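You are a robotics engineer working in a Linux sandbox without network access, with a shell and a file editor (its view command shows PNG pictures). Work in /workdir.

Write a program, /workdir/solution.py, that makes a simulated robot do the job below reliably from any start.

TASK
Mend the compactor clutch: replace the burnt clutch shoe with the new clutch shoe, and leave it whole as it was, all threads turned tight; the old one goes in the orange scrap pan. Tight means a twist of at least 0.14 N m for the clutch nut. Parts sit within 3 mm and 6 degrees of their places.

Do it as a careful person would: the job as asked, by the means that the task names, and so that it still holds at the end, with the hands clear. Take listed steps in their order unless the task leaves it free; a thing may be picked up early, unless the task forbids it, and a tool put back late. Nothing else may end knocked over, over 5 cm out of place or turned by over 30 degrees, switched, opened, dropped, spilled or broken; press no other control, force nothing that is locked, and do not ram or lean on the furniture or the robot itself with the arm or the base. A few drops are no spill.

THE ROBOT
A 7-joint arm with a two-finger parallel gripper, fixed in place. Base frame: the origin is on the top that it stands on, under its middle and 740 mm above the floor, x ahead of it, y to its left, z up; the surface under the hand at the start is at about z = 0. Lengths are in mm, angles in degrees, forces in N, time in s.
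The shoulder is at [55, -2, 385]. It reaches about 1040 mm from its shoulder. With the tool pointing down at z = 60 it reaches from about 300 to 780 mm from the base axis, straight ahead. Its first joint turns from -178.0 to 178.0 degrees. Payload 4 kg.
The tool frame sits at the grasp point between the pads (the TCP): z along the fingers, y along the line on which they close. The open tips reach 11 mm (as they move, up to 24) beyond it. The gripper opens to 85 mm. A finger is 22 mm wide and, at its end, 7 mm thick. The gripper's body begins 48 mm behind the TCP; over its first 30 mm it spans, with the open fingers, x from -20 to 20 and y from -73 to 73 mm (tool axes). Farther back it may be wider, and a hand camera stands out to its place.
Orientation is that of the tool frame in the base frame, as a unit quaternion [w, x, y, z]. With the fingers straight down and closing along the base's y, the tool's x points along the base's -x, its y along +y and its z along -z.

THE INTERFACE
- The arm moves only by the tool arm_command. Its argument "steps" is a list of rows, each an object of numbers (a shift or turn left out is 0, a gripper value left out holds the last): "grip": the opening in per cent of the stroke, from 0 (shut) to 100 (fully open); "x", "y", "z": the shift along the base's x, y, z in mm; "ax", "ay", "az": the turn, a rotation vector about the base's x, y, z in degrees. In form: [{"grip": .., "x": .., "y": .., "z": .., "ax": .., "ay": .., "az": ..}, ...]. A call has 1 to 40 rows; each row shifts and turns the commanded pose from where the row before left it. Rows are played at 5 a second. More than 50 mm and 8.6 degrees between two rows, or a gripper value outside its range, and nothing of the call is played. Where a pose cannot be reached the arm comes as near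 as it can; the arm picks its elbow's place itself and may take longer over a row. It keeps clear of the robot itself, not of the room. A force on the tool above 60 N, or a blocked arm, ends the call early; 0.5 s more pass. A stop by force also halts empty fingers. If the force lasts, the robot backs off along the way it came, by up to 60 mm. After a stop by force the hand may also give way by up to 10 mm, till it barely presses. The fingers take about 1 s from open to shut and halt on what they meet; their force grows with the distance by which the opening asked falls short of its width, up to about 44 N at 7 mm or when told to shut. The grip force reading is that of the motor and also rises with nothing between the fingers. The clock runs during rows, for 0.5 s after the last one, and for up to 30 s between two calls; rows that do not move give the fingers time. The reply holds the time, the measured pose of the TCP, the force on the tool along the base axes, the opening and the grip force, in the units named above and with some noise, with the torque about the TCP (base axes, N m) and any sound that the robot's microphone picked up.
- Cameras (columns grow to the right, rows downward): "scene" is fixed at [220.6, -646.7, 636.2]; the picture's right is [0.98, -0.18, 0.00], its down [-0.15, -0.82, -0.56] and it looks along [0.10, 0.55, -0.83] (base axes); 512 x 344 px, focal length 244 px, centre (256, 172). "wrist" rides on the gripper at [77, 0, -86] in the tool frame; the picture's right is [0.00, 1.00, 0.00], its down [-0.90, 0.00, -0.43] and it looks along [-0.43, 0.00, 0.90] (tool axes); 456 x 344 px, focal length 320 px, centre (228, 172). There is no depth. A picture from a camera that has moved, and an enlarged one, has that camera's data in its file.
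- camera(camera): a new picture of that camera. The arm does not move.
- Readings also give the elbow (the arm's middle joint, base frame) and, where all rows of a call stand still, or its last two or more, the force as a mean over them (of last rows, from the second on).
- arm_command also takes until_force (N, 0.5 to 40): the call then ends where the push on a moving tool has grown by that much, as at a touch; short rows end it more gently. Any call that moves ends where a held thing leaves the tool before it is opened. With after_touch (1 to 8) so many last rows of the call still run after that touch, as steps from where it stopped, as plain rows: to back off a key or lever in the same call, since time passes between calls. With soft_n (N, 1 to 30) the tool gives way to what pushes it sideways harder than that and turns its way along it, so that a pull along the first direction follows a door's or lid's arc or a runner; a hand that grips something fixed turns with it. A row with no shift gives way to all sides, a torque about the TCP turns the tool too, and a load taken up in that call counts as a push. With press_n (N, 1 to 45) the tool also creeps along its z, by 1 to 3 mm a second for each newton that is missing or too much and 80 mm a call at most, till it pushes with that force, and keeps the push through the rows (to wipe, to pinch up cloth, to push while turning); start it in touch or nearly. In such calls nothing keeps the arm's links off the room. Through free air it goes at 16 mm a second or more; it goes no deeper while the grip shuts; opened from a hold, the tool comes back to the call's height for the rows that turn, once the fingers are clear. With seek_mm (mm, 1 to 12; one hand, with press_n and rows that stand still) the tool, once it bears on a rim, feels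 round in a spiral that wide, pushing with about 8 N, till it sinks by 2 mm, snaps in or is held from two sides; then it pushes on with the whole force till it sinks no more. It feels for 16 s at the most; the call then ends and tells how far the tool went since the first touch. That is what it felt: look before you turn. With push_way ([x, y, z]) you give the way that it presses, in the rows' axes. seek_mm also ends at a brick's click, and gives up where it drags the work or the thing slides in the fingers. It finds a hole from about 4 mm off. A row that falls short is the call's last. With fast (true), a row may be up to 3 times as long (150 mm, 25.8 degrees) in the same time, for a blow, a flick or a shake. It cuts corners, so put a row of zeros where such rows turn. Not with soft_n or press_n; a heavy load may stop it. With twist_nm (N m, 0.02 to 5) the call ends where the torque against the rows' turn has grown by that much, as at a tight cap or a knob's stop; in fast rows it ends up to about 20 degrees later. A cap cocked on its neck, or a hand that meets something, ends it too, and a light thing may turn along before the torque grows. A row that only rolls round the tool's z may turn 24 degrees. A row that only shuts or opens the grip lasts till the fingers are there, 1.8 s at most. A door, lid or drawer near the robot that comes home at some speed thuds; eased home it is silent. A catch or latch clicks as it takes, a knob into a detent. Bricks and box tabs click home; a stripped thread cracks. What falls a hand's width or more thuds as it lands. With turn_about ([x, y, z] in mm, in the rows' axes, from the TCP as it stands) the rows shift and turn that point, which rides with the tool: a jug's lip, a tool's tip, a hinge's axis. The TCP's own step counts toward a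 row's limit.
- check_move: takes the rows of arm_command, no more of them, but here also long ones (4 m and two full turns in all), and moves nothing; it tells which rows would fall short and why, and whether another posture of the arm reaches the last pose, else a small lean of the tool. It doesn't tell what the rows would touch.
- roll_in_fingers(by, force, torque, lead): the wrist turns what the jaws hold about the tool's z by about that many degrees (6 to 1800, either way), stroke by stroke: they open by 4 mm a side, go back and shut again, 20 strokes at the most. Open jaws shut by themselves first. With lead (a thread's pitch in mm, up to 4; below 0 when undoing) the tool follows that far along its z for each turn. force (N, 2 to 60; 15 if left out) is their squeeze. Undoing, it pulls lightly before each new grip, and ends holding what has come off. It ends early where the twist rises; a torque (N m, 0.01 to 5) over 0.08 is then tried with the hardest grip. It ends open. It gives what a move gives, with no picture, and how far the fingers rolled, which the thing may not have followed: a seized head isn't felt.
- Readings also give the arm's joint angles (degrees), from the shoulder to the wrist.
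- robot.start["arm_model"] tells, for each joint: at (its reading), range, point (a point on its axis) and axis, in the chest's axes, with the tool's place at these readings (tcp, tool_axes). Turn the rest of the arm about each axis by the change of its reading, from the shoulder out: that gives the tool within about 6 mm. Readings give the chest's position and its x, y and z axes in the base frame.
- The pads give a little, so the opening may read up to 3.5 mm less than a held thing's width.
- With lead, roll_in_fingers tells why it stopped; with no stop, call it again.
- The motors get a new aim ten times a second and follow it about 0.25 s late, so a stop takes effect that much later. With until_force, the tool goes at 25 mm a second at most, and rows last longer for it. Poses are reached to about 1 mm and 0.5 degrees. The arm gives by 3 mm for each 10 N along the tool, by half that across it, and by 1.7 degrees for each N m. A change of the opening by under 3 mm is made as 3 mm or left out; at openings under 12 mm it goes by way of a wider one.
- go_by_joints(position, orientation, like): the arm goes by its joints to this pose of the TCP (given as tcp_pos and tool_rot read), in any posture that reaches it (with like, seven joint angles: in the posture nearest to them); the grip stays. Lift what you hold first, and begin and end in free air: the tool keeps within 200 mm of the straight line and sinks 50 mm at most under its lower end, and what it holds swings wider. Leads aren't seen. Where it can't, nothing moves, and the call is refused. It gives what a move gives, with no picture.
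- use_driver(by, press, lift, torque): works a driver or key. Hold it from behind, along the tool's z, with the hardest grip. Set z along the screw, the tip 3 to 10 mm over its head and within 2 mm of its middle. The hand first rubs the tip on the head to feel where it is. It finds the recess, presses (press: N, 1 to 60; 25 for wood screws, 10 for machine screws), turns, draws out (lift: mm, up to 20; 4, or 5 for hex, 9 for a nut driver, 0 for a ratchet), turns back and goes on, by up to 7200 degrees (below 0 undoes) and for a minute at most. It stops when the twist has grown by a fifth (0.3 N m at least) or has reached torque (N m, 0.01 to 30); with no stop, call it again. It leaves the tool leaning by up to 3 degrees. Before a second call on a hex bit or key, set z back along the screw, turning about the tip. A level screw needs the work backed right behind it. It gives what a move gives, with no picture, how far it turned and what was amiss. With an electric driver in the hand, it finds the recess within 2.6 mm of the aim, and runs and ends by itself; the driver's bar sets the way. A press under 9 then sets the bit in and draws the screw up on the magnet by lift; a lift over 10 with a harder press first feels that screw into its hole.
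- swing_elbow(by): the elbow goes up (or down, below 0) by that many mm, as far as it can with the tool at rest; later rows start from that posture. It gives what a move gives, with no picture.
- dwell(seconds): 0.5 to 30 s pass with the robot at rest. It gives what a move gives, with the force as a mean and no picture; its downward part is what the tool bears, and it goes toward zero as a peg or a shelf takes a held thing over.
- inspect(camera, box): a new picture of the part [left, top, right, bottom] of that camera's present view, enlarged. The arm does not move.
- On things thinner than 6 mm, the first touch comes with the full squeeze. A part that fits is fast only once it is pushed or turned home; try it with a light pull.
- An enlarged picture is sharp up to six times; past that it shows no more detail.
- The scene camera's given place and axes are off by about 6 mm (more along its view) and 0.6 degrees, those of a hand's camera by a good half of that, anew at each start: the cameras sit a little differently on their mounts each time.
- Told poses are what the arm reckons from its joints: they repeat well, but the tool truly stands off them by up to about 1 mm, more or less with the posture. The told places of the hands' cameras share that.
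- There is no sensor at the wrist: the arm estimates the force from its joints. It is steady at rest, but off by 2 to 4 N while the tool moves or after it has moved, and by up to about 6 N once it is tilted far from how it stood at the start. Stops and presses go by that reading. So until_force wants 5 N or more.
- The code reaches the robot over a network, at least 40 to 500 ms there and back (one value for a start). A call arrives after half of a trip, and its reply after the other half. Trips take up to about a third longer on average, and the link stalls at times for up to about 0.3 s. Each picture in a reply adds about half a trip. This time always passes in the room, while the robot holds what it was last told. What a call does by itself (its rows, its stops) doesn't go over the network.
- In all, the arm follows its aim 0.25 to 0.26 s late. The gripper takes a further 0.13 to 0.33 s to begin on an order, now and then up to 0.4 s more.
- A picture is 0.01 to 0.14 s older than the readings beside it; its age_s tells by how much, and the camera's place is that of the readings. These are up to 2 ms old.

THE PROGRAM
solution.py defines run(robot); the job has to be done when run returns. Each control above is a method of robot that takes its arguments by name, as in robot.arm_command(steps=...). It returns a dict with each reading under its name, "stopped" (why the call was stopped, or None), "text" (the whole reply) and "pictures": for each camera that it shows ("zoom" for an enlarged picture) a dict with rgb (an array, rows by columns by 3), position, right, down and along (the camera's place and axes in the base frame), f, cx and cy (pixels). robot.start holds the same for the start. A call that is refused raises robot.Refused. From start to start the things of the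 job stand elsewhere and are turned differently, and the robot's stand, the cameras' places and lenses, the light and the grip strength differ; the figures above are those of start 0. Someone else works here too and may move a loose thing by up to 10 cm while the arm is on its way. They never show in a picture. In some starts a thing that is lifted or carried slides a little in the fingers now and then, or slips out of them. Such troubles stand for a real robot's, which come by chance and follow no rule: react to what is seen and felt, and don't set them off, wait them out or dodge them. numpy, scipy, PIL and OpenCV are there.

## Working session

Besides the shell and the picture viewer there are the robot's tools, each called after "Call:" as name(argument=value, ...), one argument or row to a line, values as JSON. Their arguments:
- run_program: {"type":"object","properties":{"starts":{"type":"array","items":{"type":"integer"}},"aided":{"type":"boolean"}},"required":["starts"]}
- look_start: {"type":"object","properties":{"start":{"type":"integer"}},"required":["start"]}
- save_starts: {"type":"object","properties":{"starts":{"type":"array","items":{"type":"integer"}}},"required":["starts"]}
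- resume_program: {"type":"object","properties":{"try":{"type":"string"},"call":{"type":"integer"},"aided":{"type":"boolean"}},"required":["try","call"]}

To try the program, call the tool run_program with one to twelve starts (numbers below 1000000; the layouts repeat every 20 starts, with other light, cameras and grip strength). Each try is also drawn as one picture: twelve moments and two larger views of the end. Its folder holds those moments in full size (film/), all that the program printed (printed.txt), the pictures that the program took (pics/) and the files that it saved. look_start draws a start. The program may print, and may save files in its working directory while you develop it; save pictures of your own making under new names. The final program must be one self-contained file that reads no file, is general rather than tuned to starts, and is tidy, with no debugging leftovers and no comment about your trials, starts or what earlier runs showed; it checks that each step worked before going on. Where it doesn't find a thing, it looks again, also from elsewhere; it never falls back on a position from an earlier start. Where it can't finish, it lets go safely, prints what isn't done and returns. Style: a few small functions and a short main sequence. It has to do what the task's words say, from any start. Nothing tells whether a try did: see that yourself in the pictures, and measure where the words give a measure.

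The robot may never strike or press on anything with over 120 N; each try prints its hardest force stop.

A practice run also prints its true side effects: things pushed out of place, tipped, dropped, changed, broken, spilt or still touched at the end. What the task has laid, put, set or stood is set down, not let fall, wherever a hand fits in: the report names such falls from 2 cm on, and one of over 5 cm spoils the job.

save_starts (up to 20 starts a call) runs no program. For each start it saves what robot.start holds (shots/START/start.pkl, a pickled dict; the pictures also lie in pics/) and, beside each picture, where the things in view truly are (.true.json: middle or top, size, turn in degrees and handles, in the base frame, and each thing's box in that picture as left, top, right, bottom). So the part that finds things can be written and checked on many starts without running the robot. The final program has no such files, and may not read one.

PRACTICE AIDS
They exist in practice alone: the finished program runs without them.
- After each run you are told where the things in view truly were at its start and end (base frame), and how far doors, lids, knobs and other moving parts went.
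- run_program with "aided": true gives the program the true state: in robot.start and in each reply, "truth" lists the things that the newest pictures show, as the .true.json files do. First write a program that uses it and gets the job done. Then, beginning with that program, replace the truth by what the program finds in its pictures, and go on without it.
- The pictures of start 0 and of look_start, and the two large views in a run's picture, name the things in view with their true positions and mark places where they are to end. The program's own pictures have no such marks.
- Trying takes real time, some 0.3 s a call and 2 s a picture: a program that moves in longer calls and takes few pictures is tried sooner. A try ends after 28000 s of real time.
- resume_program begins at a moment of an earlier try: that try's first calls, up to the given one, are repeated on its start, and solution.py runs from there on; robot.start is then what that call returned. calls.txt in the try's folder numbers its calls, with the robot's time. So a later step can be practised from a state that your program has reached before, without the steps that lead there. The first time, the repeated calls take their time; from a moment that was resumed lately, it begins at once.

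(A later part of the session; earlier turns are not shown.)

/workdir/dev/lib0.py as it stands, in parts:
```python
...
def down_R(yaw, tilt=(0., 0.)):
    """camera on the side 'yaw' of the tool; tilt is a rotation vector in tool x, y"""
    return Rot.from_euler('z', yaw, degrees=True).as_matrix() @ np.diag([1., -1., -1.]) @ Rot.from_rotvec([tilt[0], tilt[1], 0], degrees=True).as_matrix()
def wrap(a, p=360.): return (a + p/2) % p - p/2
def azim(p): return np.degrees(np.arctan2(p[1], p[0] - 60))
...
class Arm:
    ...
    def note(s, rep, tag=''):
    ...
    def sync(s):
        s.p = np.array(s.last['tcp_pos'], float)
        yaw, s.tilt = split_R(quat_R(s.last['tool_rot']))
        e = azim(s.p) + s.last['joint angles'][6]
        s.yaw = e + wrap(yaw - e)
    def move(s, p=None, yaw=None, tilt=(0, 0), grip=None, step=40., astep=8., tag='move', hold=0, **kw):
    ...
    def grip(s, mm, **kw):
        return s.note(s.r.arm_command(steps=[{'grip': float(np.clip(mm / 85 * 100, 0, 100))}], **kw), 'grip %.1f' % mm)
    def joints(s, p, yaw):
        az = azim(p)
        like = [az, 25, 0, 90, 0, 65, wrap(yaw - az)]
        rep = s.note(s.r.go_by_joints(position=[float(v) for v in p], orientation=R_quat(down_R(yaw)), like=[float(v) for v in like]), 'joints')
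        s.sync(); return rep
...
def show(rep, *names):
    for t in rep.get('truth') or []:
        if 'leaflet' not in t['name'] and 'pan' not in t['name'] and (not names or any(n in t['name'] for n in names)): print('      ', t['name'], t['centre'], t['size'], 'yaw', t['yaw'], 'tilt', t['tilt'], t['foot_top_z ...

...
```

View /workdir/dev/a.png

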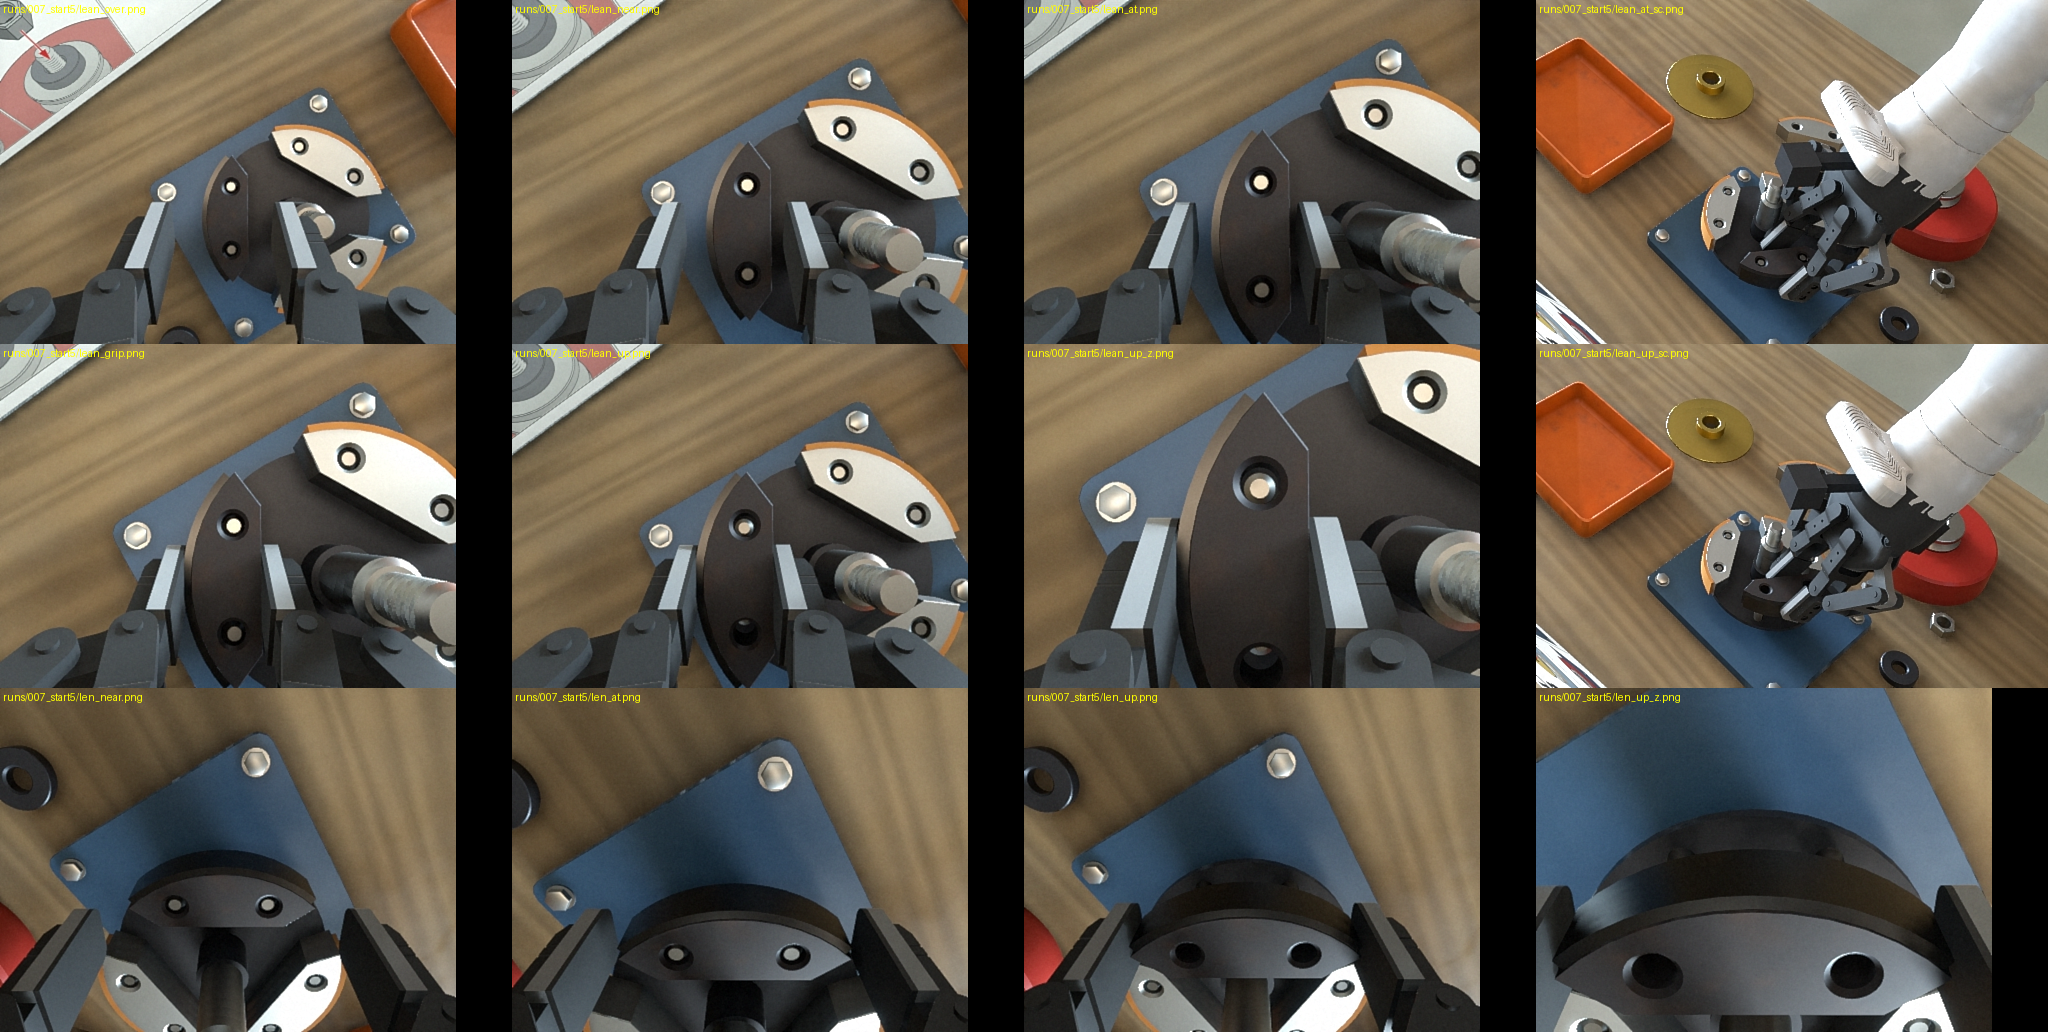

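```bash
cd /workdir; cat > dev/proto.py <<'EOF'

def U(deg): return np.array([np.cos(np.radians(deg)), np.sin(np.radians(deg)), 0.])
def thing(rep, name, near=None):
    L = [t for t in rep['truth'] if t['name'] == name and 'centre' in t]
    if near is not None: L.sort(key=lambda t: np.linalg.norm(np.array(t['centre']) - near))
    return L[0] if L else None
def inhand(a, name, tag):
    t = thing(a.last, name, a.p)
    if t is None: print('   INHAND', tag, name, 'not seen'); return None
    d = np.array(t['centre']) - a.last['tcp_pos']
    print('   INHAND', tag, name, (down_R(a.yaw).T @ d).round(1), 'yaw', round(wrap(t['yaw'] - a.yaw)), 'tilt', t['tilt'], 'w', a.last['grip_width'])
    return d
def look(a):
    rep = a.r.camera(camera='wrist'); a.last = dict(a.last, truth=rep['truth']); return rep

def park(a, name, c, zg, w, spot, zfloor, yaw, clear):
    a.move(c + [0, 0, 160], yaw, grip=w + 12)
    a.move(c + [0, 0, zg], step=15)
    a.grip(0); look(a); inhand(a, name, 'gripped')
    a.move(c + [0, 0, clear], step=8); inhand(a, name, 'lifted')
    a.move(spot + [0, 0, clear]); inhand(a, name, 'carried')
    a.move(spot + [0, 0, zg - zfloor + 6]); inhand(a, name, 'lowered')
    a.move(spot + [0, 0, zg - zfloor - 4], step=1, until_force=5, tag='touch')
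    a.grip(w + 12); a.move(spot + [0, 0, 160])

def fetch(a, name, c, zg, w, spot, zfloor, yaw, clear, release=True):
    a.move(spot + [0, 0, 160], yaw, grip=w + 12); look(a)
    t = thing(a.last, name); print('   FOUND', name, t['centre'], 'parked', spot, t['tilt'])
    spot = np.array(t['centre'][:2] + [0])
    a.move(spot + [0, 0, 160]); a.move(spot + [0, 0, zg - zfloor], step=25)
    t = thing(a.last, name); print('   AT', name, t['centre'], 'parked', spot, t['tilt'])
    a.grip(0); inhand(a, name, 'gripped')
    a.move(spot + [0, 0, clear]); inhand(a, name, 'lifted')
    a.move(c + [0, 0, clear]); d = inhand(a, name, 'carried')
    d[2] = 0
    if np.linalg.norm(d) < 1.5: d *= 0
    a.move(c - d + [0, 0, zg - 4], step=3, until_force=8, tag='insert'); inhand(a, name, 'inserted')
    if release:
        a.grip(w + 12); a.move(c + [0, 0, 160])

def run(robot):
    a = Arm(robot)
    t = thing(robot.start, 'clutch drum'); c = np.array(t['centre'][:2] + [0.]); by = t['yaw']
    az = azim(c)
    a.move([a.p[0], a.p[1], 420]); a.joints(c - 80 * U(by + 90) + [0, 0, 420], az)
    rep = look(a); show(rep)
    sh = np.array(thing(robot.start, 'clutch shoe')['centre'])
    pan = [t for t in rep['truth'] + robot.start['truth'] if 'pan' in t['name']]
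    pan = np.array(pan[0].get('top', pan[0].get('centre'))) if pan else c + 230 * U(by)
    print('PAN', pan)
    obst = [(c, 100), (sh, 45), (pan, 100)]
    spots = {}
    for name, r in (('drum', 65), ('keeper', 55), ('washer', 35), ('nut', 35)):
        best = min((c + x * U(by) + y * U(by + 90) for x in range(-300, 301, 10) for y in range(-260 + r, 20, 10)),
                   key=lambda p: np.linalg.norm(p - c) + 1e4 * (not 330 < np.linalg.norm(p[:2] - [60, 0]) < 680) + 1e4 * any(np.linalg.norm((p - o)[:2]) < r + q + 15 for o, q in obst))
        spots[name] = best; obst.append((best, r))
    print(spots)
    y0 = az + 90 + wrap(by + 30 - az - 90, 60)
    y0 = az + wrap(by + 30 - az, 60)
    a.move(c + [0, 0, 160], y0, grip=32)
    a.move(c + [0, 0, 130], step=10)
    for k in range(6):
        r = a.note(robot.roll_in_fingers(by=-1800, force=20, lead=-1.75), 'roll')
        if r['finger_force'] > 5: break
    a.sync(); look(a); inhand(a, 'clutch nut', 'off')
    a.move(c + [0, 0, 165], step=8); inhand(a, 'clutch nut', 'lifted')
    a.move(spots['nut'] + [0, 0, 165], y0); inhand(a, 'clutch nut', 'carried')
    a.move(spots['nut'] + [0, 0, 32]); inhand(a, 'clutch nut', 'lowered')
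    a.move(spots['nut'] + [0, 0, 20], step=1, until_force=5, tag='touch'); a.grip(32); a.move(spots['nut'] + [0, 0, 160])
    park(a, 'thick clutch washer', c, 121.5, 32, spots['washer'], 96, az, 155)
    park(a, 'clutch drum', c, 101, 52, spots['drum'], 45, az, 182)
    park(a, 'shoe keeper plate', c, 91.5, 32, spots['keeper'], 62, az, 155)
    a.move(c + [0, 0, 160], az); rep = look(a); show(rep, 'shoe')
    t = thing(rep, 'burnt clutch shoe'); sy = t['yaw']; seat = c + 40 * U(sy)
    yy = az + wrap(sy - az, 180); flip = round(wrap(yy - sy) / 180) % 2
    pp = pan * [1, 1, 0]
    if np.linalg.norm(pp[:2] - [60, 0]) < 300: pp = pp + 25 * U(azim(pp))
    a.move(seat + [0, 0, 160], yy, grip=85); a.move(seat + [0, 0, 62], step=15); a.grip(0); inhand(a, 'burnt clutch shoe', 'gripped')
    a.move(seat + [0, 0, 145], step=8); inhand(a, 'burnt clutch shoe', 'lifted')
    a.move(pp + [0, 0, 145], azim(pp) + wrap(by + 90 - azim(pp), 180)); inhand(a, 'burnt clutch shoe', 'carried')
    a.move(pp + [0, 0, 28]); inhand(a, 'burnt clutch shoe', 'lowered')
    a.move(pp + [0, 0, 15], step=1, until_force=5, tag='touch'); a.grip(85); a.move(pp + [0, 0, 160])
    a.move(sh * [1, 1, 0] + [0, 0, 160], az); look(a)
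    t = thing(a.last, 'clutch shoe', sh); print('   FOUND shoe', t, sh)
    g = np.array(t['centre'][:2] + [0]) - 3 * U(t['yaw'])
    y1 = azim(g) + wrap(t['yaw'] - azim(g), 180)
    a.move(g + [0, 0, 160], y1); a.move(g + [0, 0, 18], step=25); print('   AT', thing(a.last, 'clutch shoe', sh))
    a.grip(0); inhand(a, 'clutch shoe', 'gripped')
    a.move(g + [0, 0, 145]); inhand(a, 'clutch shoe', 'lifted')
    a.move(seat + [0, 0, 145], y1 + sy - t['yaw']); inhand(a, 'clutch shoe', 'carried')
    a.move(seat + [0, 0, 85], step=15); inhand(a, 'clutch shoe', 'lowered')
    a.move(seat + [0, 0, 56], step=2, until_force=8, tag='insert'); inhand(a, 'clutch shoe', 'inserted')
    a.grip(85); a.move(seat + [0, 0, 160])
    fetch(a, 'shoe keeper plate', c, 91.5, 32, spots['keeper'], 62, az, 155)
    fetch(a, 'clutch drum', c, 101, 52, spots['drum'], 45, az, 182)
    fetch(a, 'thick clutch washer', c, 121.5, 32, spots['washer'], 96, az, 155)
    fetch(a, 'clutch nut', c, 130, 19, spots['nut'], 104, y0, 155, release=False)
    for k in range(6):
        r = a.note(robot.roll_in_fingers(by=1800, force=20, lead=1.75, torque=0.3), 'roll'); show(r, 'nut')
        if r['stopped']: break
    a.sync(); a.move(c + [0, 0, 200]); show(look(a))
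EOF
cat dev/lib0.py dev/proto.py > solution.py
```

```text
(no output)
```

Call:
run_program(
  starts=[5,1,2,7,13,17],
  aided=true,
)

```text
start 5: the program ran to its end; ended at 575 s after 110 calls; force stops 0; side effects: none; picture: runs/008_start5/film.png
truly, at the start (base frame, mm): clutch shoe middle [562.0, -172.0, 9.0], turned -55.0 degrees; clutch drum middle [500.0, -10.0, 71.0], turned 0.0 degrees; thick clutch washer middle [500.0, -10.0, 100.0], turned 0.0 degrees; orange scrap pan top [730.0, 10.0, 4.0], turned 0.0 degrees
truly, at the end (base frame, mm): clutch drum middle [501.0, -10.0, 71.0], turned 0.0 degrees; thick clutch washer middle [500.0, -10.0, 100.0], turned 0.0 degrees; clutch nut middle [500.0, -10.0, 109.0], turned 170.0 degrees; burnt clutch shoe middle [729.0, 8.0, 13.0], turned -90.0 degrees; orange scrap pan top [730.0, 10.0, 4.0], turned 0.0 degrees; clutch leaflet middle [453.0, 248.0, 133.0], turned 7.0 degrees; orange scrap pan middle [730.0, 10.0, 15.0], turned 0.0 degrees
 parked [ 311. -235.    0.] 0
grip 0.0   t=382.2 p=[311.0, -234.1, 27.2] yaw=-29.9 tl=[-0.2  0.2] F=[-0.84, 0.96, 0.87] T=[-0.1, 0.01, -0.09] w=18.7 ff=43.7 q=[-43  51   0 126  -2   3  16]  
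   INHAND gripped clutch nut [-0.  -0.1 22.2] yaw -150 tilt 0 w 18.7
move       t=384.4 p=[310.2, -234.1, 155.2] yaw=-29.9 tl=[-0.2  0.2] F=[-0.6, 0.6, 0.4] T=[-0.08, -0.06, -0.17] w=18.7 ff=43.6 q=[-42  30   2 125  -2  25  15]  
   INHAND lifted clutch nut [ 0.6 -0.5 21.2] yaw -150 tilt 0 w 18.7
move       t=387.3 p=[499.5, -10.5, 156.0] yaw=-29.9 tl=[0.1 0.2] F=[1.7, 0.6, 0.8] T=[-0.19, 0.32, -0.24] w=18.7 ff=44.5 q=[  3  37   6 107  -6  36 -23]  
   INHAND carried clutch nut [ 0.7  0.2 22. ] yaw -150 tilt 0 w 18.7
insert     t=389.3 p=[499.6, -9.5, 141.6] yaw=-29.9 tl=[-0.   0.4] F=[0.0, 1.0, 0.7] T=[-0.29, 0.05, 0.05] w=18.7 ff=43.7 q=[  3  39   6 108  -7  34 -22] STOP:stopped in row 7: touch 
   INHAND inserted clutch nut [ 0.6  0.2 21.6] yaw -150 tilt 0 w 18.7
roll       t=452.6 p=[499.9, -9.8, 136.5] yaw=150.0 tl=[-0.1 -0.2] F=[0.26, 1.81, -0.16] T=[-0.28, -0.11, -0.22] w=29.3 ff=0.1 q=[  32   50   54  109  -54   50 -161]  ['fingers rolled: 900.0', 'strokes: 6']
       clutch nut [500.0, -10.0, 115.0] [19.0, 22.0, 11.0] yaw 0.0 tilt 0 [110.0, 121.0] 
roll       t=524.9 p=[499.3, -9.2, 132.1] yaw=149.6 tl=[0.1 0.1] F=[-0.37, 1.77, -0.27] T=[-0.35, -0.1, -0.15] w=29.3 ff=0.1 q=[  33   51   54  109  -54   50 -161]  ['fingers rolled: 900.0', 'strokes: 6']
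       clutch nut [500.0, -10.0, 111.0] [19.0, 22.0, 11.0] yaw 180.0 tilt 0 [106.0, 116.0] 
roll       t=574.0 p=[500.1, -9.9, 130.8] yaw=-39.5 tl=[-0.4 -0.2] F=[-0.17, 0.39, -0.58] T=[0.01, 0.06, -0.09] w=29.3 ff=0.0 q=[  6  41  10 107 -12  34 -27] STOP:the twist at the wrist rose to the torque asked for ['fingers rolled: 361.0', 'strokes: 5', 'stopped: the twist at the wrist rose to the torque asked for']
       clutch nut [500.0, -10.0, 109.0] [19.0, 22.0, 11.0] yaw 170.0 tilt 0 [104.0, 115.0] 
move       t=575.0 p=[500.0, -9.9, 200.3] yaw=-39.5 tl=[-0.1  0. ] F=[-0.1, 1.5, -0.1] T=[-0.31, -0.03, -0.27] w=29.3 ff=0.0 q=[  7  33  13 105 -10  44 -29]  
       clutch shoe [463.0, 12.0, 53.0] [28.0, 76.0, 18.0] yaw 150.0 tilt 0 [44.0, 62.0] 
       clutch drum [501.0, -10.0, 71.0] [122.0, 122.0, 51.0] yaw 0.0 tilt 0 [45.0, 96.0] 
       thick clutch washer [500.0, -10.0, 100.0] [32.0, 32.0, 8.0] yaw 0.0 tilt 0 [96.0, 104.0] 
       clutch nut [500.0, -10.0, 109.0] [19.0, 22.0, 11.0] yaw 170.0 tilt 0 [104.0, 115.0]

start 1: the program ran to its end; ended at 545 s after 110 calls; force stops 0; side effects: none; picture: runs/008_start1/film.png
truly, at the start (base frame, mm): clutch shoe middle [526.0, 129.0, 9.0], turned -94.0 degrees; clutch drum middle [450.0, 240.0, 71.0], turned 0.0 degrees; thick clutch washer middle [450.0, 240.0, 100.0], turned 0.0 degrees; clutch nut middle [450.0, 240.0, 109.0], turned 0.0 degrees; orange scrap pan top [680.0, 260.0, 4.0], turned 0.0 degrees; orange scrap pan middle [680.0, 260.0, 15.0], turned 0.0 degrees; clutch leaflet middle [417.0, 475.0, 133.0], turned 9.0 degrees
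truly, at the end (base frame, mm): clutch drum middle [450.0, 239.0, 71.0], turned 0.0 degrees; thick clutch washer middle [450.0, 239.0, 100.0], turned 0.0 degrees; clutch nut middle [450.0, 240.0, 109.0], turned 170.0 degrees; burnt clutch shoe middle [680.0, 259.0, 13.0], turned -90.0 degrees; orange scrap pan top [680.0, 260.0, 4.0], turned 0.0 degrees; clutch leaflet middle [417.0, 475.0, 133.0], turned 9.0 degrees; orange scrap pan middle [680.0, 260.0, 15.0], turned 0.0 degrees
=[-0.48, -0.54, -0.28] T=[-0.04, -0.05, -0.02] w=18.9 ff=39.8 q=[ 9 63 -5 78  7 40 13]  
   INHAND gripped clutch nut [-0.  -1.2 21.2] yaw 150 tilt 0 w 18.9
move       t=365.4 p=[619.3, 117.4, 155.1] yaw=29.9 tl=[ 0.2 -0.2] F=[0.8, 0.0, -0.9] T=[0.06, 0.15, 0.01] w=18.9 ff=39.7 q=[ 8 50 -6 77  6 53 14]  
   INHAND lifted clutch nut [ 0.  -0.7 21.1] yaw 150 tilt 0 w 18.9
move       t=367.1 p=[450.4, 240.1, 156.2] yaw=29.9 tl=[-0.1 -0. ] F=[-0.4, -0.7, -1.0] T=[0.22, -0.14, -0.17] w=18.9 ff=40.0 q=[ 28  39  -5 103   5  38  -6]  
   INHAND carried clutch nut [-0.8 -1.5 21.2] yaw 150 tilt 0 w 18.9
insert     t=369.3 p=[450.8, 239.4, 140.8] yaw=30.0 tl=[ 0.  -0.1] F=[-0.3, 0.6, -0.9] T=[0.0, -0.05, -0.11] w=18.9 ff=40.3 q=[ 28  41  -5 103   5  36  -6] STOP:stopped in row 8: touch 
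   INHAND inserted clutch nut [-0.4 -0.9 20.8] yaw 150 tilt 0 w 18.9
roll       t=432.4 p=[450.5, 239.0, 136.2] yaw=179.7 tl=[-0.2 -0.5] F=[-0.66, 0.88, -1.02] T=[-0.1, -0.21, -0.04] w=29.2 ff=0.1 q=[  62   49   49  106  -50   49 -168]  ['fingers rolled: 930.0', 'strokes: 6']
       clutch nut [450.0, 240.0, 115.0] [19.0, 22.0, 11.0] yaw -30.0 tilt 0 [110.0, 121.0] 
roll       t=504.6 p=[450.6, 239.3, 133.7] yaw=179.7 tl=[ 1.  -0.3] F=[0.2, 0.07, -1.9] T=[-0.11, 0.02, -0.07] w=29.2 ff=0.1 q=[  63   51   50  105  -50   50 -169]  ['fingers rolled: 900.0', 'strokes: 6']
       clutch nut [450.0, 240.0, 111.0] [19.0, 22.0, 11.0] yaw 150.0 tilt 0 [105.0, 116.0] 
roll       t=544.1 p=[450.3, 239.2, 131.8] yaw=-98.9 tl=[0.4 0.9] F=[-0.22, 0.16, -1.21] T=[-0.12, -0.14, -0.24] w=29.2 ff=0.1 q=[  52   44   30  104  -31   40 -103] STOP:the twist at the wrist rose to the torque asked for ['fingers rolled: 322.0', 'strokes: 4', 'stopped: the twist at the wrist rose to the torque asked for']
       clutch nut [450.0, 240.0, 109.0] [19.0, 22.0, 11.0] yaw 170.0 tilt 0 [104.0, 115.0] 
move       t=545.2 p=[449.8, 240.2, 200.6] yaw=-98.8 tl=[0.1 0.1] F=[-1.0, 1.5, -1.5] T=[0.02, -0.25, -0.08] w=29.2 ff=0.0 q=[  54   37   34  102  -27   49 -106]  
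       clutch shoe [412.0, 261.0, 53.0] [28.0, 76.0, 18.0] yaw 150.0 tilt 0 [44.0, 62.0] 
       clutch drum [450.0, 239.0, 71.0] [122.0, 122.0, 51.0] yaw 0.0 tilt 0 [45.0, 96.0] 
       thick clutch washer [450.0, 239.0, 100.0] [32.0, 32.0, 8.0] yaw 0.0 tilt 0 [96.0, 104.0] 
       clutch nut [450.0, 240.0, 109.0] [19.0, 22.0, 11.0] yaw 170.0 tilt 0 [104.0, 115.0] 
       burnt clutch shoe [680.0, 259.0, 13.0] [28.0, 76.0, 18.0] yaw -90.0 tilt 0 [4.0, 22.0]

start 2: the program ran to its end; ended at 580 s after 110 calls; force stops 0; side effects: none; picture: runs/008_start2/film.png
truly, at the start (base frame, mm): clutch shoe middle [415.0, -166.0, 9.0], turned 41.0 degrees; clutch drum middle [325.0, -382.0, 71.0], turned 135.0 degrees; thick clutch washer middle [325.0, -382.0, 100.0], turned 135.0 degrees; clutch nut middle [325.0, -382.0, 109.0], turned 135.0 degrees; orange scrap pan top [149.0, -233.0, 4.0], turned 135.0 degrees; clutch leaflet middle [122.0, -526.0, 133.0], turned 132.0 degrees
truly, at the end (base frame, mm): clutch drum middle [326.0, -382.0, 71.0], turned 135.0 degrees; thick clutch washer middle [326.0, -382.0, 100.0], turned 135.0 degrees; clutch nut middle [325.0, -382.0, 109.0], turned -55.0 degrees; burnt clutch shoe middle [158.0, -261.0, 13.0], turned -135.0 degrees; orange scrap pan top [150.0, -235.0, 4.0], turned 135.0 degrees; clutch leaflet middle [122.0, -526.0, 133.0], turned 132.0 degrees; orange scrap pan middle [150.0, -235.0, 15.0], turned 135.0 degrees
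.] 0
grip 0.0   t=396.3 p=[524.8, -419.2, 26.2] yaw=-74.9 tl=[ 0.2 -0.1] F=[-0.01, -0.65, 0.72] T=[0.16, 0.0, -0.04] w=18.9 ff=32.9 q=[-37  68  13  64 -16  50 -23]  
   INHAND gripped clutch nut [-0.1 -0.2 21.2] yaw 30 tilt 0 w 18.9
move       t=398.1 p=[524.6, -419.4, 155.3] yaw=-74.9 tl=[ 0.2 -0.1] F=[0.1, -0.1, -0.7] T=[0.06, -0.02, -0.04] w=18.9 ff=32.6 q=[-36  57  14  63 -14  62 -24]  
   INHAND lifted clutch nut [-0.3 -0.5 20.3] yaw 30 tilt 0 w 18.9
move       t=400.2 p=[325.0, -381.6, 155.0] yaw=-75.0 tl=[0.3 0. ] F=[0.2, 0.2, 1.0] T=[0.1, -0.03, -0.1] w=18.9 ff=32.6 q=[-47  40  13 102 -13  40  -8]  
   INHAND carried clutch nut [ 0.6 -0.9 21. ] yaw 30 tilt 0 w 18.9
insert     t=402.6 p=[324.9, -381.7, 140.5] yaw=-75.0 tl=[ 0.2 -0.1] F=[0.4, -0.2, 0.3] T=[0.1, -0.04, 0.17] w=18.9 ff=33.1 q=[-47  41  12 102 -14  38  -7] STOP:stopped in row 8: touch 
   INHAND inserted clutch nut [ 0.3 -0.  20.5] yaw 30 tilt 0 w 18.9
roll       t=464.9 p=[324.9, -382.1, 137.6] yaw=94.3 tl=[ 0.1 -0.9] F=[-0.3, -0.07, -0.14] T=[0.0, -0.01, 0.09] w=29.1 ff=0.0 q=[ -19   55   60  104  -58   57 -161]  ['fingers rolled: 910.0', 'strokes: 6']
       clutch nut [325.0, -382.0, 115.0] [19.0, 22.0, 11.0] yaw 124.0 tilt 0 [110.0, 121.0] 
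roll       t=537.2 p=[325.3, -382.3, 133.5] yaw=94.1 tl=[ 1.  -0.8] F=[-0.17, -0.45, 0.16] T=[-0.11, -0.12, -0.01] w=29.1 ff=0.0 q=[ -19   56   60  104  -57   56 -162]  ['fingers rolled: 900.0', 'strokes: 6']
       clutch nut [325.0, -382.0, 111.0] [19.0, 22.0, 11.0] yaw -56.0 tilt 0 [106.0, 116.0] 
roll       t=577.7 p=[325.0, -381.7, 132.1] yaw=156.2 tl=[1.4 0.4] F=[0.54, -0.86, -0.83] T=[0.08, 0.09, -0.08] w=29.1 ff=0.0 q=[ -25   50   47  104  -47   48 -108] STOP:the twist at the wrist rose to the torque asked for ['fingers rolled: 322.0', 'strokes: 4', 'stopped: the twist at the wrist rose to the torque asked for']
       clutch nut [325.0, -382.0, 109.0] [19.0, 22.0, 11.0] yaw -55.0 tilt 0 [104.0, 115.0] 
move       t=579.1 p=[324.7, -382.4, 200.7] yaw=156.1 tl=[ 0.2 -0.3] F=[0.4, -1.0, -1.6] T=[0.15, -0.03, -0.17] w=29.1 ff=0.1 q=[ -23   43   52  101  -41   56 -112]  
       clutch shoe [336.0, -424.0, 53.0] [28.0, 76.0, 18.0] yaw -75.0 tilt 0 [44.0, 62.0] 
       clutch drum [326.0, -382.0, 71.0] [122.0, 122.0, 51.0] yaw 135.0 tilt 0 [45.0, 96.0] 
       thick clutch washer [326.0, -382.0, 100.0] [32.0, 32.0, 8.0] yaw 135.0 tilt 0 [96.0, 104.0] 
       clutch nut [325.0, -382.0, 109.0] [19.0, 22.0, 11.0] yaw -55.0 tilt 0 [104.0, 115.0]

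start 7: the program ran to its end; ended at 571 s after 110 calls; force stops 0; side effects: none; picture: runs/008_start7/film.png
truly, at the start (base frame, mm): clutch shoe middle [466.0, -132.0, 9.0], turned 28.0 degrees; clutch drum middle [361.0, -346.0, 71.0], turned 135.0 degrees; thick clutch washer middle [361.0, -346.0, 100.0], turned 135.0 degrees; orange scrap pan top [184.0, -198.0, 4.0], turned 135.0 degrees
truly, at the end (base frame, mm): clutch drum middle [360.0, -347.0, 71.0], turned 135.0 degrees; thick clutch washer middle [360.0, -347.0, 100.0], turned 135.0 degrees; clutch nut middle [361.0, -346.0, 109.0], turned -56.0 degrees; burnt clutch shoe middle [197.0, -224.0, 13.0], turned -135.0 degrees; orange scrap pan top [186.0, -200.0, 4.0], turned 135.0 degrees; clutch leaflet middle [184.0, -548.0, 133.0], turned 137.0 degrees; orange scrap pan middle [186.0, -200.0, 15.0], turned 135.0 degrees
 F=[2.63, -0.58, -0.59] T=[0.28, 0.43, -0.05] w=18.8 ff=27.6 q=[-32  69  13  62 -16  51 -28]  
   INHAND gripped clutch nut [ 0.4 -0.1 21.5] yaw 30 tilt 0 w 18.8
move       t=383.4 p=[561.5, -384.3, 154.7] yaw=-75.0 tl=[-0.2 -0. ] F=[1.9, 1.3, -0.9] T=[-0.06, 0.26, 0.05] w=18.8 ff=27.6 q=[-31  58  15  61 -14  63 -30]  
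   INHAND lifted clutch nut [ 0.5  0.7 21.7] yaw 30 tilt 0 w 18.8
move       t=385.2 p=[361.0, -345.9, 155.6] yaw=-75.0 tl=[0.1 0.1] F=[2.6, 1.5, -0.9] T=[-0.02, 0.43, -0.08] w=18.8 ff=28.0 q=[-40  39  13 104 -13  39 -14]  
   INHAND carried clutch nut [ 1.1  0.3 21.6] yaw 30 tilt 0 w 18.8
insert     t=387.2 p=[361.0, -345.6, 141.5] yaw=-75.0 tl=[0. 0.] F=[0.9, 1.3, 2.7] T=[-0.19, 0.09, 0.16] w=18.8 ff=27.5 q=[-41  41  13 104 -14  37 -14] STOP:stopped in row 7: touch 
   INHAND inserted clutch nut [ 0.4  0.1 21.5] yaw 30 tilt 0 w 18.8
roll       t=449.2 p=[360.9, -346.0, 137.0] yaw=104.8 tl=[ 0.2 -0.6] F=[0.68, 0.59, 0.9] T=[0.11, -0.02, 0.05] w=29.1 ff=0.1 q=[ -13   54   59  105  -57   55 -157]  ['fingers rolled: 900.0', 'strokes: 6']
       clutch nut [361.0, -346.0, 115.0] [19.0, 22.0, 11.0] yaw 135.0 tilt 0 [110.0, 121.0] 
roll       t=521.2 p=[361.1, -346.2, 131.8] yaw=104.5 tl=[ 0.7 -0.2] F=[3.18, 0.8, -0.33] T=[-0.08, 0.49, 0.14] w=29.1 ff=0.1 q=[ -13   55   59  105  -57   55 -158]  ['fingers rolled: 900.0', 'strokes: 6']
       clutch nut [361.0, -346.0, 111.0] [19.0, 22.0, 11.0] yaw -46.0 tilt 0 [106.0, 116.0] 
roll       t=569.2 p=[361.2, -346.1, 129.9] yaw=-87.2 tl=[-0.4  0.9] F=[0.49, -1.24, 1.19] T=[0.36, 0.1, 0.06] w=29.1 ff=0.0 q=[-36  42  18 105 -20  36 -21] STOP:the twist at the wrist rose to the torque asked for ['fingers rolled: 361.0', 'strokes: 5', 'stopped: the twist at the wrist rose to the torque asked for']
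       clutch nut [361.0, -346.0, 109.0] [19.0, 22.0, 11.0] yaw -56.0 tilt 0 [104.0, 115.0] 
move       t=570.2 p=[360.2, -345.9, 200.1] yaw=-87.2 tl=[0.1 0.2] F=[-0.3, 0.0, 1.2] T=[0.05, -0.06, 0.01] w=29.1 ff=0.0 q=[-35  35  21 102 -17  46 -23]  
       clutch shoe [371.0, -388.0, 53.0] [28.0, 76.0, 18.0] yaw -75.0 tilt 0 [44.0, 62.0] 
       clutch drum [360.0, -347.0, 71.0] [122.0, 122.0, 51.0] yaw 135.0 tilt 0 [45.0, 96.0] 
       thick clutch washer [360.0, -347.0, 100.0] [32.0, 32.0, 8.0] yaw 135.0 tilt 0 [96.0, 104.0] 
       clutch nut [361.0, -346.0, 109.0] [19.0, 22.0, 11.0] yaw -56.0 tilt 0 [104.0, 115.0] 
       burnt clutch shoe [197.0, -224.0, 13.0] [28.0, 76.0, 18.0] yaw -135.0 tilt 0 [4.0, 22.0]

start 13: the program ran to its end; ended at 558 s after 110 calls; force stops 0; side effects: none; picture: runs/008_start13/film.png
truly, at the start (base frame, mm): clutch shoe middle [268.0, -210.0, 9.0], turned 98.0 degrees; clutch drum middle [255.0, -382.0, 71.0], turned 135.0 degrees; thick clutch washer middle [255.0, -382.0, 100.0], turned 135.0 degrees; clutch nut middle [255.0, -382.0, 109.0], turned 135.0 degrees; orange scrap pan top [78.0, -233.0, 4.0], turned 135.0 degrees; clutch leaflet middle [37.0, -495.0, 133.0], turned 131.0 degrees; orange scrap pan middle [78.0, -233.0, 15.0], turned 135.0 degrees
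truly, at the end (base frame, mm): clutch shoe middle [305.0, -274.0, 9.0], turned 90.0 degrees; clutch drum middle [255.0, -382.0, 71.0], turned 139.0 degrees; thick clutch washer middle [255.0, -382.0, 100.0], turned 135.0 degrees; clutch nut middle [255.0, -382.0, 109.0], turned 125.0 degrees; clutch leaflet middle [37.0, -495.0, 133.0], turned 131.0 degrees
  t=377.4 p=[493.8, -443.9, 26.4] yaw=-74.9 tl=[-0.1  0.1] F=[-1.37, 0.0, 0.46] T=[0.04, -0.14, 0.01] w=19.2 ff=23.6 q=[-42  67   7  65  -8  48 -24]  
   INHAND gripped clutch nut [ 0.1 -0.2 21.4] yaw -151 tilt 180 w 19.2
move       t=378.9 p=[493.4, -443.6, 154.9] yaw=-74.9 tl=[-0.2 -0. ] F=[-1.5, -1.4, -2.0] T=[0.31, -0.19, -0.05] w=19.2 ff=24.0 q=[-43  56   7  64  -6  60 -25]  
   INHAND lifted clutch nut [ 0.3  0.5 20.9] yaw -151 tilt 180 w 19.2
move       t=381.1 p=[254.9, -380.8, 155.2] yaw=-74.9 tl=[-0.1  0.1] F=[0.1, 1.7, -0.3] T=[-0.14, -0.03, -0.1] w=19.2 ff=23.5 q=[-59  36   5 109  -5  35  -7]  
   INHAND carried clutch nut [ 0.2 -0.  21.2] yaw -150 tilt 180 w 19.2
insert     t=383.3 p=[254.6, -381.7, 141.0] yaw=-74.9 tl=[-0.1  0.1] F=[0.9, -0.2, 0.8] T=[0.11, 0.15, 0.03] w=19.2 ff=23.6 q=[-60  38   5 110  -6  33  -6] STOP:stopped in row 8: touch 
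   INHAND inserted clutch nut [ 0.4 -0.3 21. ] yaw -150 tilt 180 w 19.2
roll       t=445.8 p=[254.4, -382.0, 135.6] yaw=84.7 tl=[-0.5 -0.5] F=[-0.1, 2.14, -0.94] T=[-0.15, -0.09, 0.09] w=29.2 ff=0.0 q=[ -25   53   61  112  -60   54 -158]  ['fingers rolled: 920.0', 'strokes: 6']
       clutch nut [255.0, -382.0, 115.0] [19.0, 22.0, 11.0] yaw -65.0 tilt 180 [110.0, 121.0] 
roll       t=517.2 p=[254.6, -381.8, 131.3] yaw=84.1 tl=[ 0.  -1.2] F=[0.52, -0.75, -1.79] T=[0.05, 0.1, 0.07] w=29.2 ff=0.0 q=[ -24   54   62  112  -62   54 -158]  ['fingers rolled: 900.0', 'strokes: 6']
       clutch nut [255.0, -382.0, 111.0] [19.0, 22.0, 11.0] yaw 114.0 tilt 180 [106.0, 116.0] 
roll       t=556.2 p=[255.3, -381.8, 130.0] yaw=154.7 tl=[ 0.8 -0.6] F=[-1.17, 0.13, -1.02] T=[0.08, -0.22, -0.14] w=29.2 ff=0.2 q=[-32  47  47 112 -51  43 -96] STOP:the twist at the wrist rose to the torque asked for ['fingers rolled: 322.0', 'strokes: 4', 'stopped: the twist at the wrist rose to the torque asked for']
       clutch nut [255.0, -382.0, 109.0] [19.0, 22.0, 11.0] yaw 125.0 tilt 180 [104.0, 115.0] 
move       t=557.3 p=[255.1, -382.0, 200.2] yaw=154.9 tl=[ 0.2 -0. ] F=[0.4, 0.1, 0.1] T=[0.12, 0.0, -0.1] w=29.2 ff=0.0 q=[ -27   41   55  108  -42   53 -103]  
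       clutch shoe [305.0, -274.0, 9.0] [28.0, 76.0, 18.0] yaw 90.0 tilt 0 [0.0, 18.0] 
       clutch drum [255.0, -382.0, 71.0] [122.0, 122.0, 51.0] yaw 139.0 tilt 0 [45.0, 96.0] 
       thick clutch washer [255.0, -382.0, 100.0] [32.0, 32.0, 8.0] yaw 135.0 tilt 0 [96.0, 104.0] 
       clutch nut [255.0, -382.0, 109.0] [19.0, 22.0, 11.0] yaw 125.0 tilt 180 [104.0, 115.0]

start 17: the program ran to its end; ended at 549 s after 110 calls; force stops 0; side effects: none; picture: runs/008_start17/film.png
truly, at the start (base frame, mm): clutch shoe middle [509.0, 357.0, 9.0], turned 158.0 degrees; clutch drum middle [290.0, 417.0, 71.0], turned 45.0 degrees; thick clutch washer middle [290.0, 417.0, 100.0], turned 45.0 degrees; clutch nut middle [290.0, 417.0, 109.0], turned 45.0 degrees; orange scrap pan top [438.0, 594.0, 4.0], turned 45.0 degrees; clutch leaflet middle [156.0, 592.0, 133.0], turned 39.0 degrees
truly, at the end (base frame, mm): clutch drum middle [290.0, 417.0, 71.0], turned 45.0 degrees; thick clutch washer middle [289.0, 416.0, 100.0], turned 45.0 degrees; clutch nut middle [290.0, 417.0, 109.0], turned -145.0 degrees; burnt clutch shoe middle [440.0, 592.0, 13.0], turned -45.0 degrees; orange scrap pan top [438.0, 594.0, 4.0], turned 45.0 degrees; clutch leaflet middle [156.0, 592.0, 133.0], turned 39.0 degrees; orange scrap pan middle [438.0, 594.0, 15.0], turned 45.0 degrees
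-0.4] F=[1.45, -0.2, -0.96] T=[0.15, 0.22, 0.07] w=18.8 ff=38.9 q=[ 41  64 -13  76  18  42  14]  
   INHAND gripped clutch nut [ 0.4 -0.8 20.9] yaw 150 tilt 0 w 18.8
move       t=369.3 p=[442.3, 432.2, 155.4] yaw=75.0 tl=[ 0.1 -0.1] F=[1.1, 0.0, -1.7] T=[0.08, 0.07, -0.01] w=18.8 ff=39.2 q=[ 40  52 -16  75  16  55  16]  
   INHAND lifted clutch nut [ 0.7 -0.5 20.4] yaw 150 tilt 0 w 18.8
move       t=370.7 p=[290.7, 416.2, 155.1] yaw=75.0 tl=[-0.  -0.2] F=[2.2, -1.1, -2.5] T=[0.29, 0.43, 0.12] w=18.8 ff=38.8 q=[ 51  42 -15  99  16  41   1]  
   INHAND carried clutch nut [ 0.9  0.1 20.1] yaw 150 tilt 0 w 18.8
insert     t=372.9 p=[290.1, 416.7, 140.2] yaw=75.0 tl=[ 0.1 -0.1] F=[-0.4, -0.4, -1.3] T=[0.26, -0.07, 0.12] w=18.8 ff=39.0 q=[ 51  44 -15  99  16  40   0] STOP:stopped in row 8: touch 
   INHAND inserted clutch nut [ 0.3 -0.2 20.2] yaw 150 tilt 0 w 18.8
roll       t=435.9 p=[290.4, 417.3, 135.6] yaw=-145.6 tl=[-0.7 -0.7] F=[2.08, -0.92, -1.66] T=[0.3, 0.24, 0.04] w=29.1 ff=0.1 q=[  87   48   42  102  -44   47 -168]  ['fingers rolled: 940.0', 'strokes: 6']
       clutch nut [290.0, 417.0, 115.0] [19.0, 22.0, 11.0] yaw 4.0 tilt 0 [110.0, 121.0] 
roll       t=509.0 p=[290.2, 416.7, 130.7] yaw=-146.0 tl=[-0.5 -0.6] F=[0.42, 0.54, -1.96] T=[0.12, -0.1, 0.08] w=29.1 ff=0.0 q=[  88   49   43  102  -46   47 -168]  ['fingers rolled: 900.0', 'strokes: 6']
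       clutch nut [290.0, 417.0, 111.0] [19.0, 22.0, 11.0] yaw -176.0 tilt 0 [105.0, 116.0] 
roll       t=548.1 p=[290.1, 417.0, 129.7] yaw=-54.8 tl=[ 0.7 -0.7] F=[2.07, -0.9, -0.77] T=[0.32, 0.32, 0.03] w=29.1 ff=0.0 q=[ 74  44  20 102 -23  38 -95] STOP:the twist at the wrist rose to the torque asked for ['fingers rolled: 321.0', 'strokes: 4', 'stopped: the twist at the wrist rose to the torque asked for']
       clutch nut [290.0, 417.0, 109.0] [19.0, 22.0, 11.0] yaw -145.0 tilt 0 [104.0, 115.0] 
move       t=549.1 p=[289.6, 416.2, 200.1] yaw=-54.8 tl=[0.1 0.1] F=[2.7, -1.4, -2.5] T=[0.35, 0.47, 0.06] w=29.1 ff=0.1 q=[ 76  37  24  98 -19  49 -99]  
       clutch shoe [248.0, 406.0, 53.0] [28.0, 76.0, 18.0] yaw -165.0 tilt 0 [44.0, 62.0] 
       clutch drum [290.0, 417.0, 71.0] [122.0, 122.0, 51.0] yaw 45.0 tilt 0 [45.0, 96.0] 
       thick clutch washer [289.0, 416.0, 100.0] [32.0, 32.0, 8.0] yaw 45.0 tilt 0 [96.0, 104.0] 
       clutch nut [290.0, 417.0, 109.0] [19.0, 22.0, 11.0] yaw -145.0 tilt 0 [104.0, 115.0] 
       burnt clutch shoe [440.0, 592.0, 13.0] [28.0, 76.0, 18.0] yaw -45.0 tilt 0 [4.0, 22.0]
```

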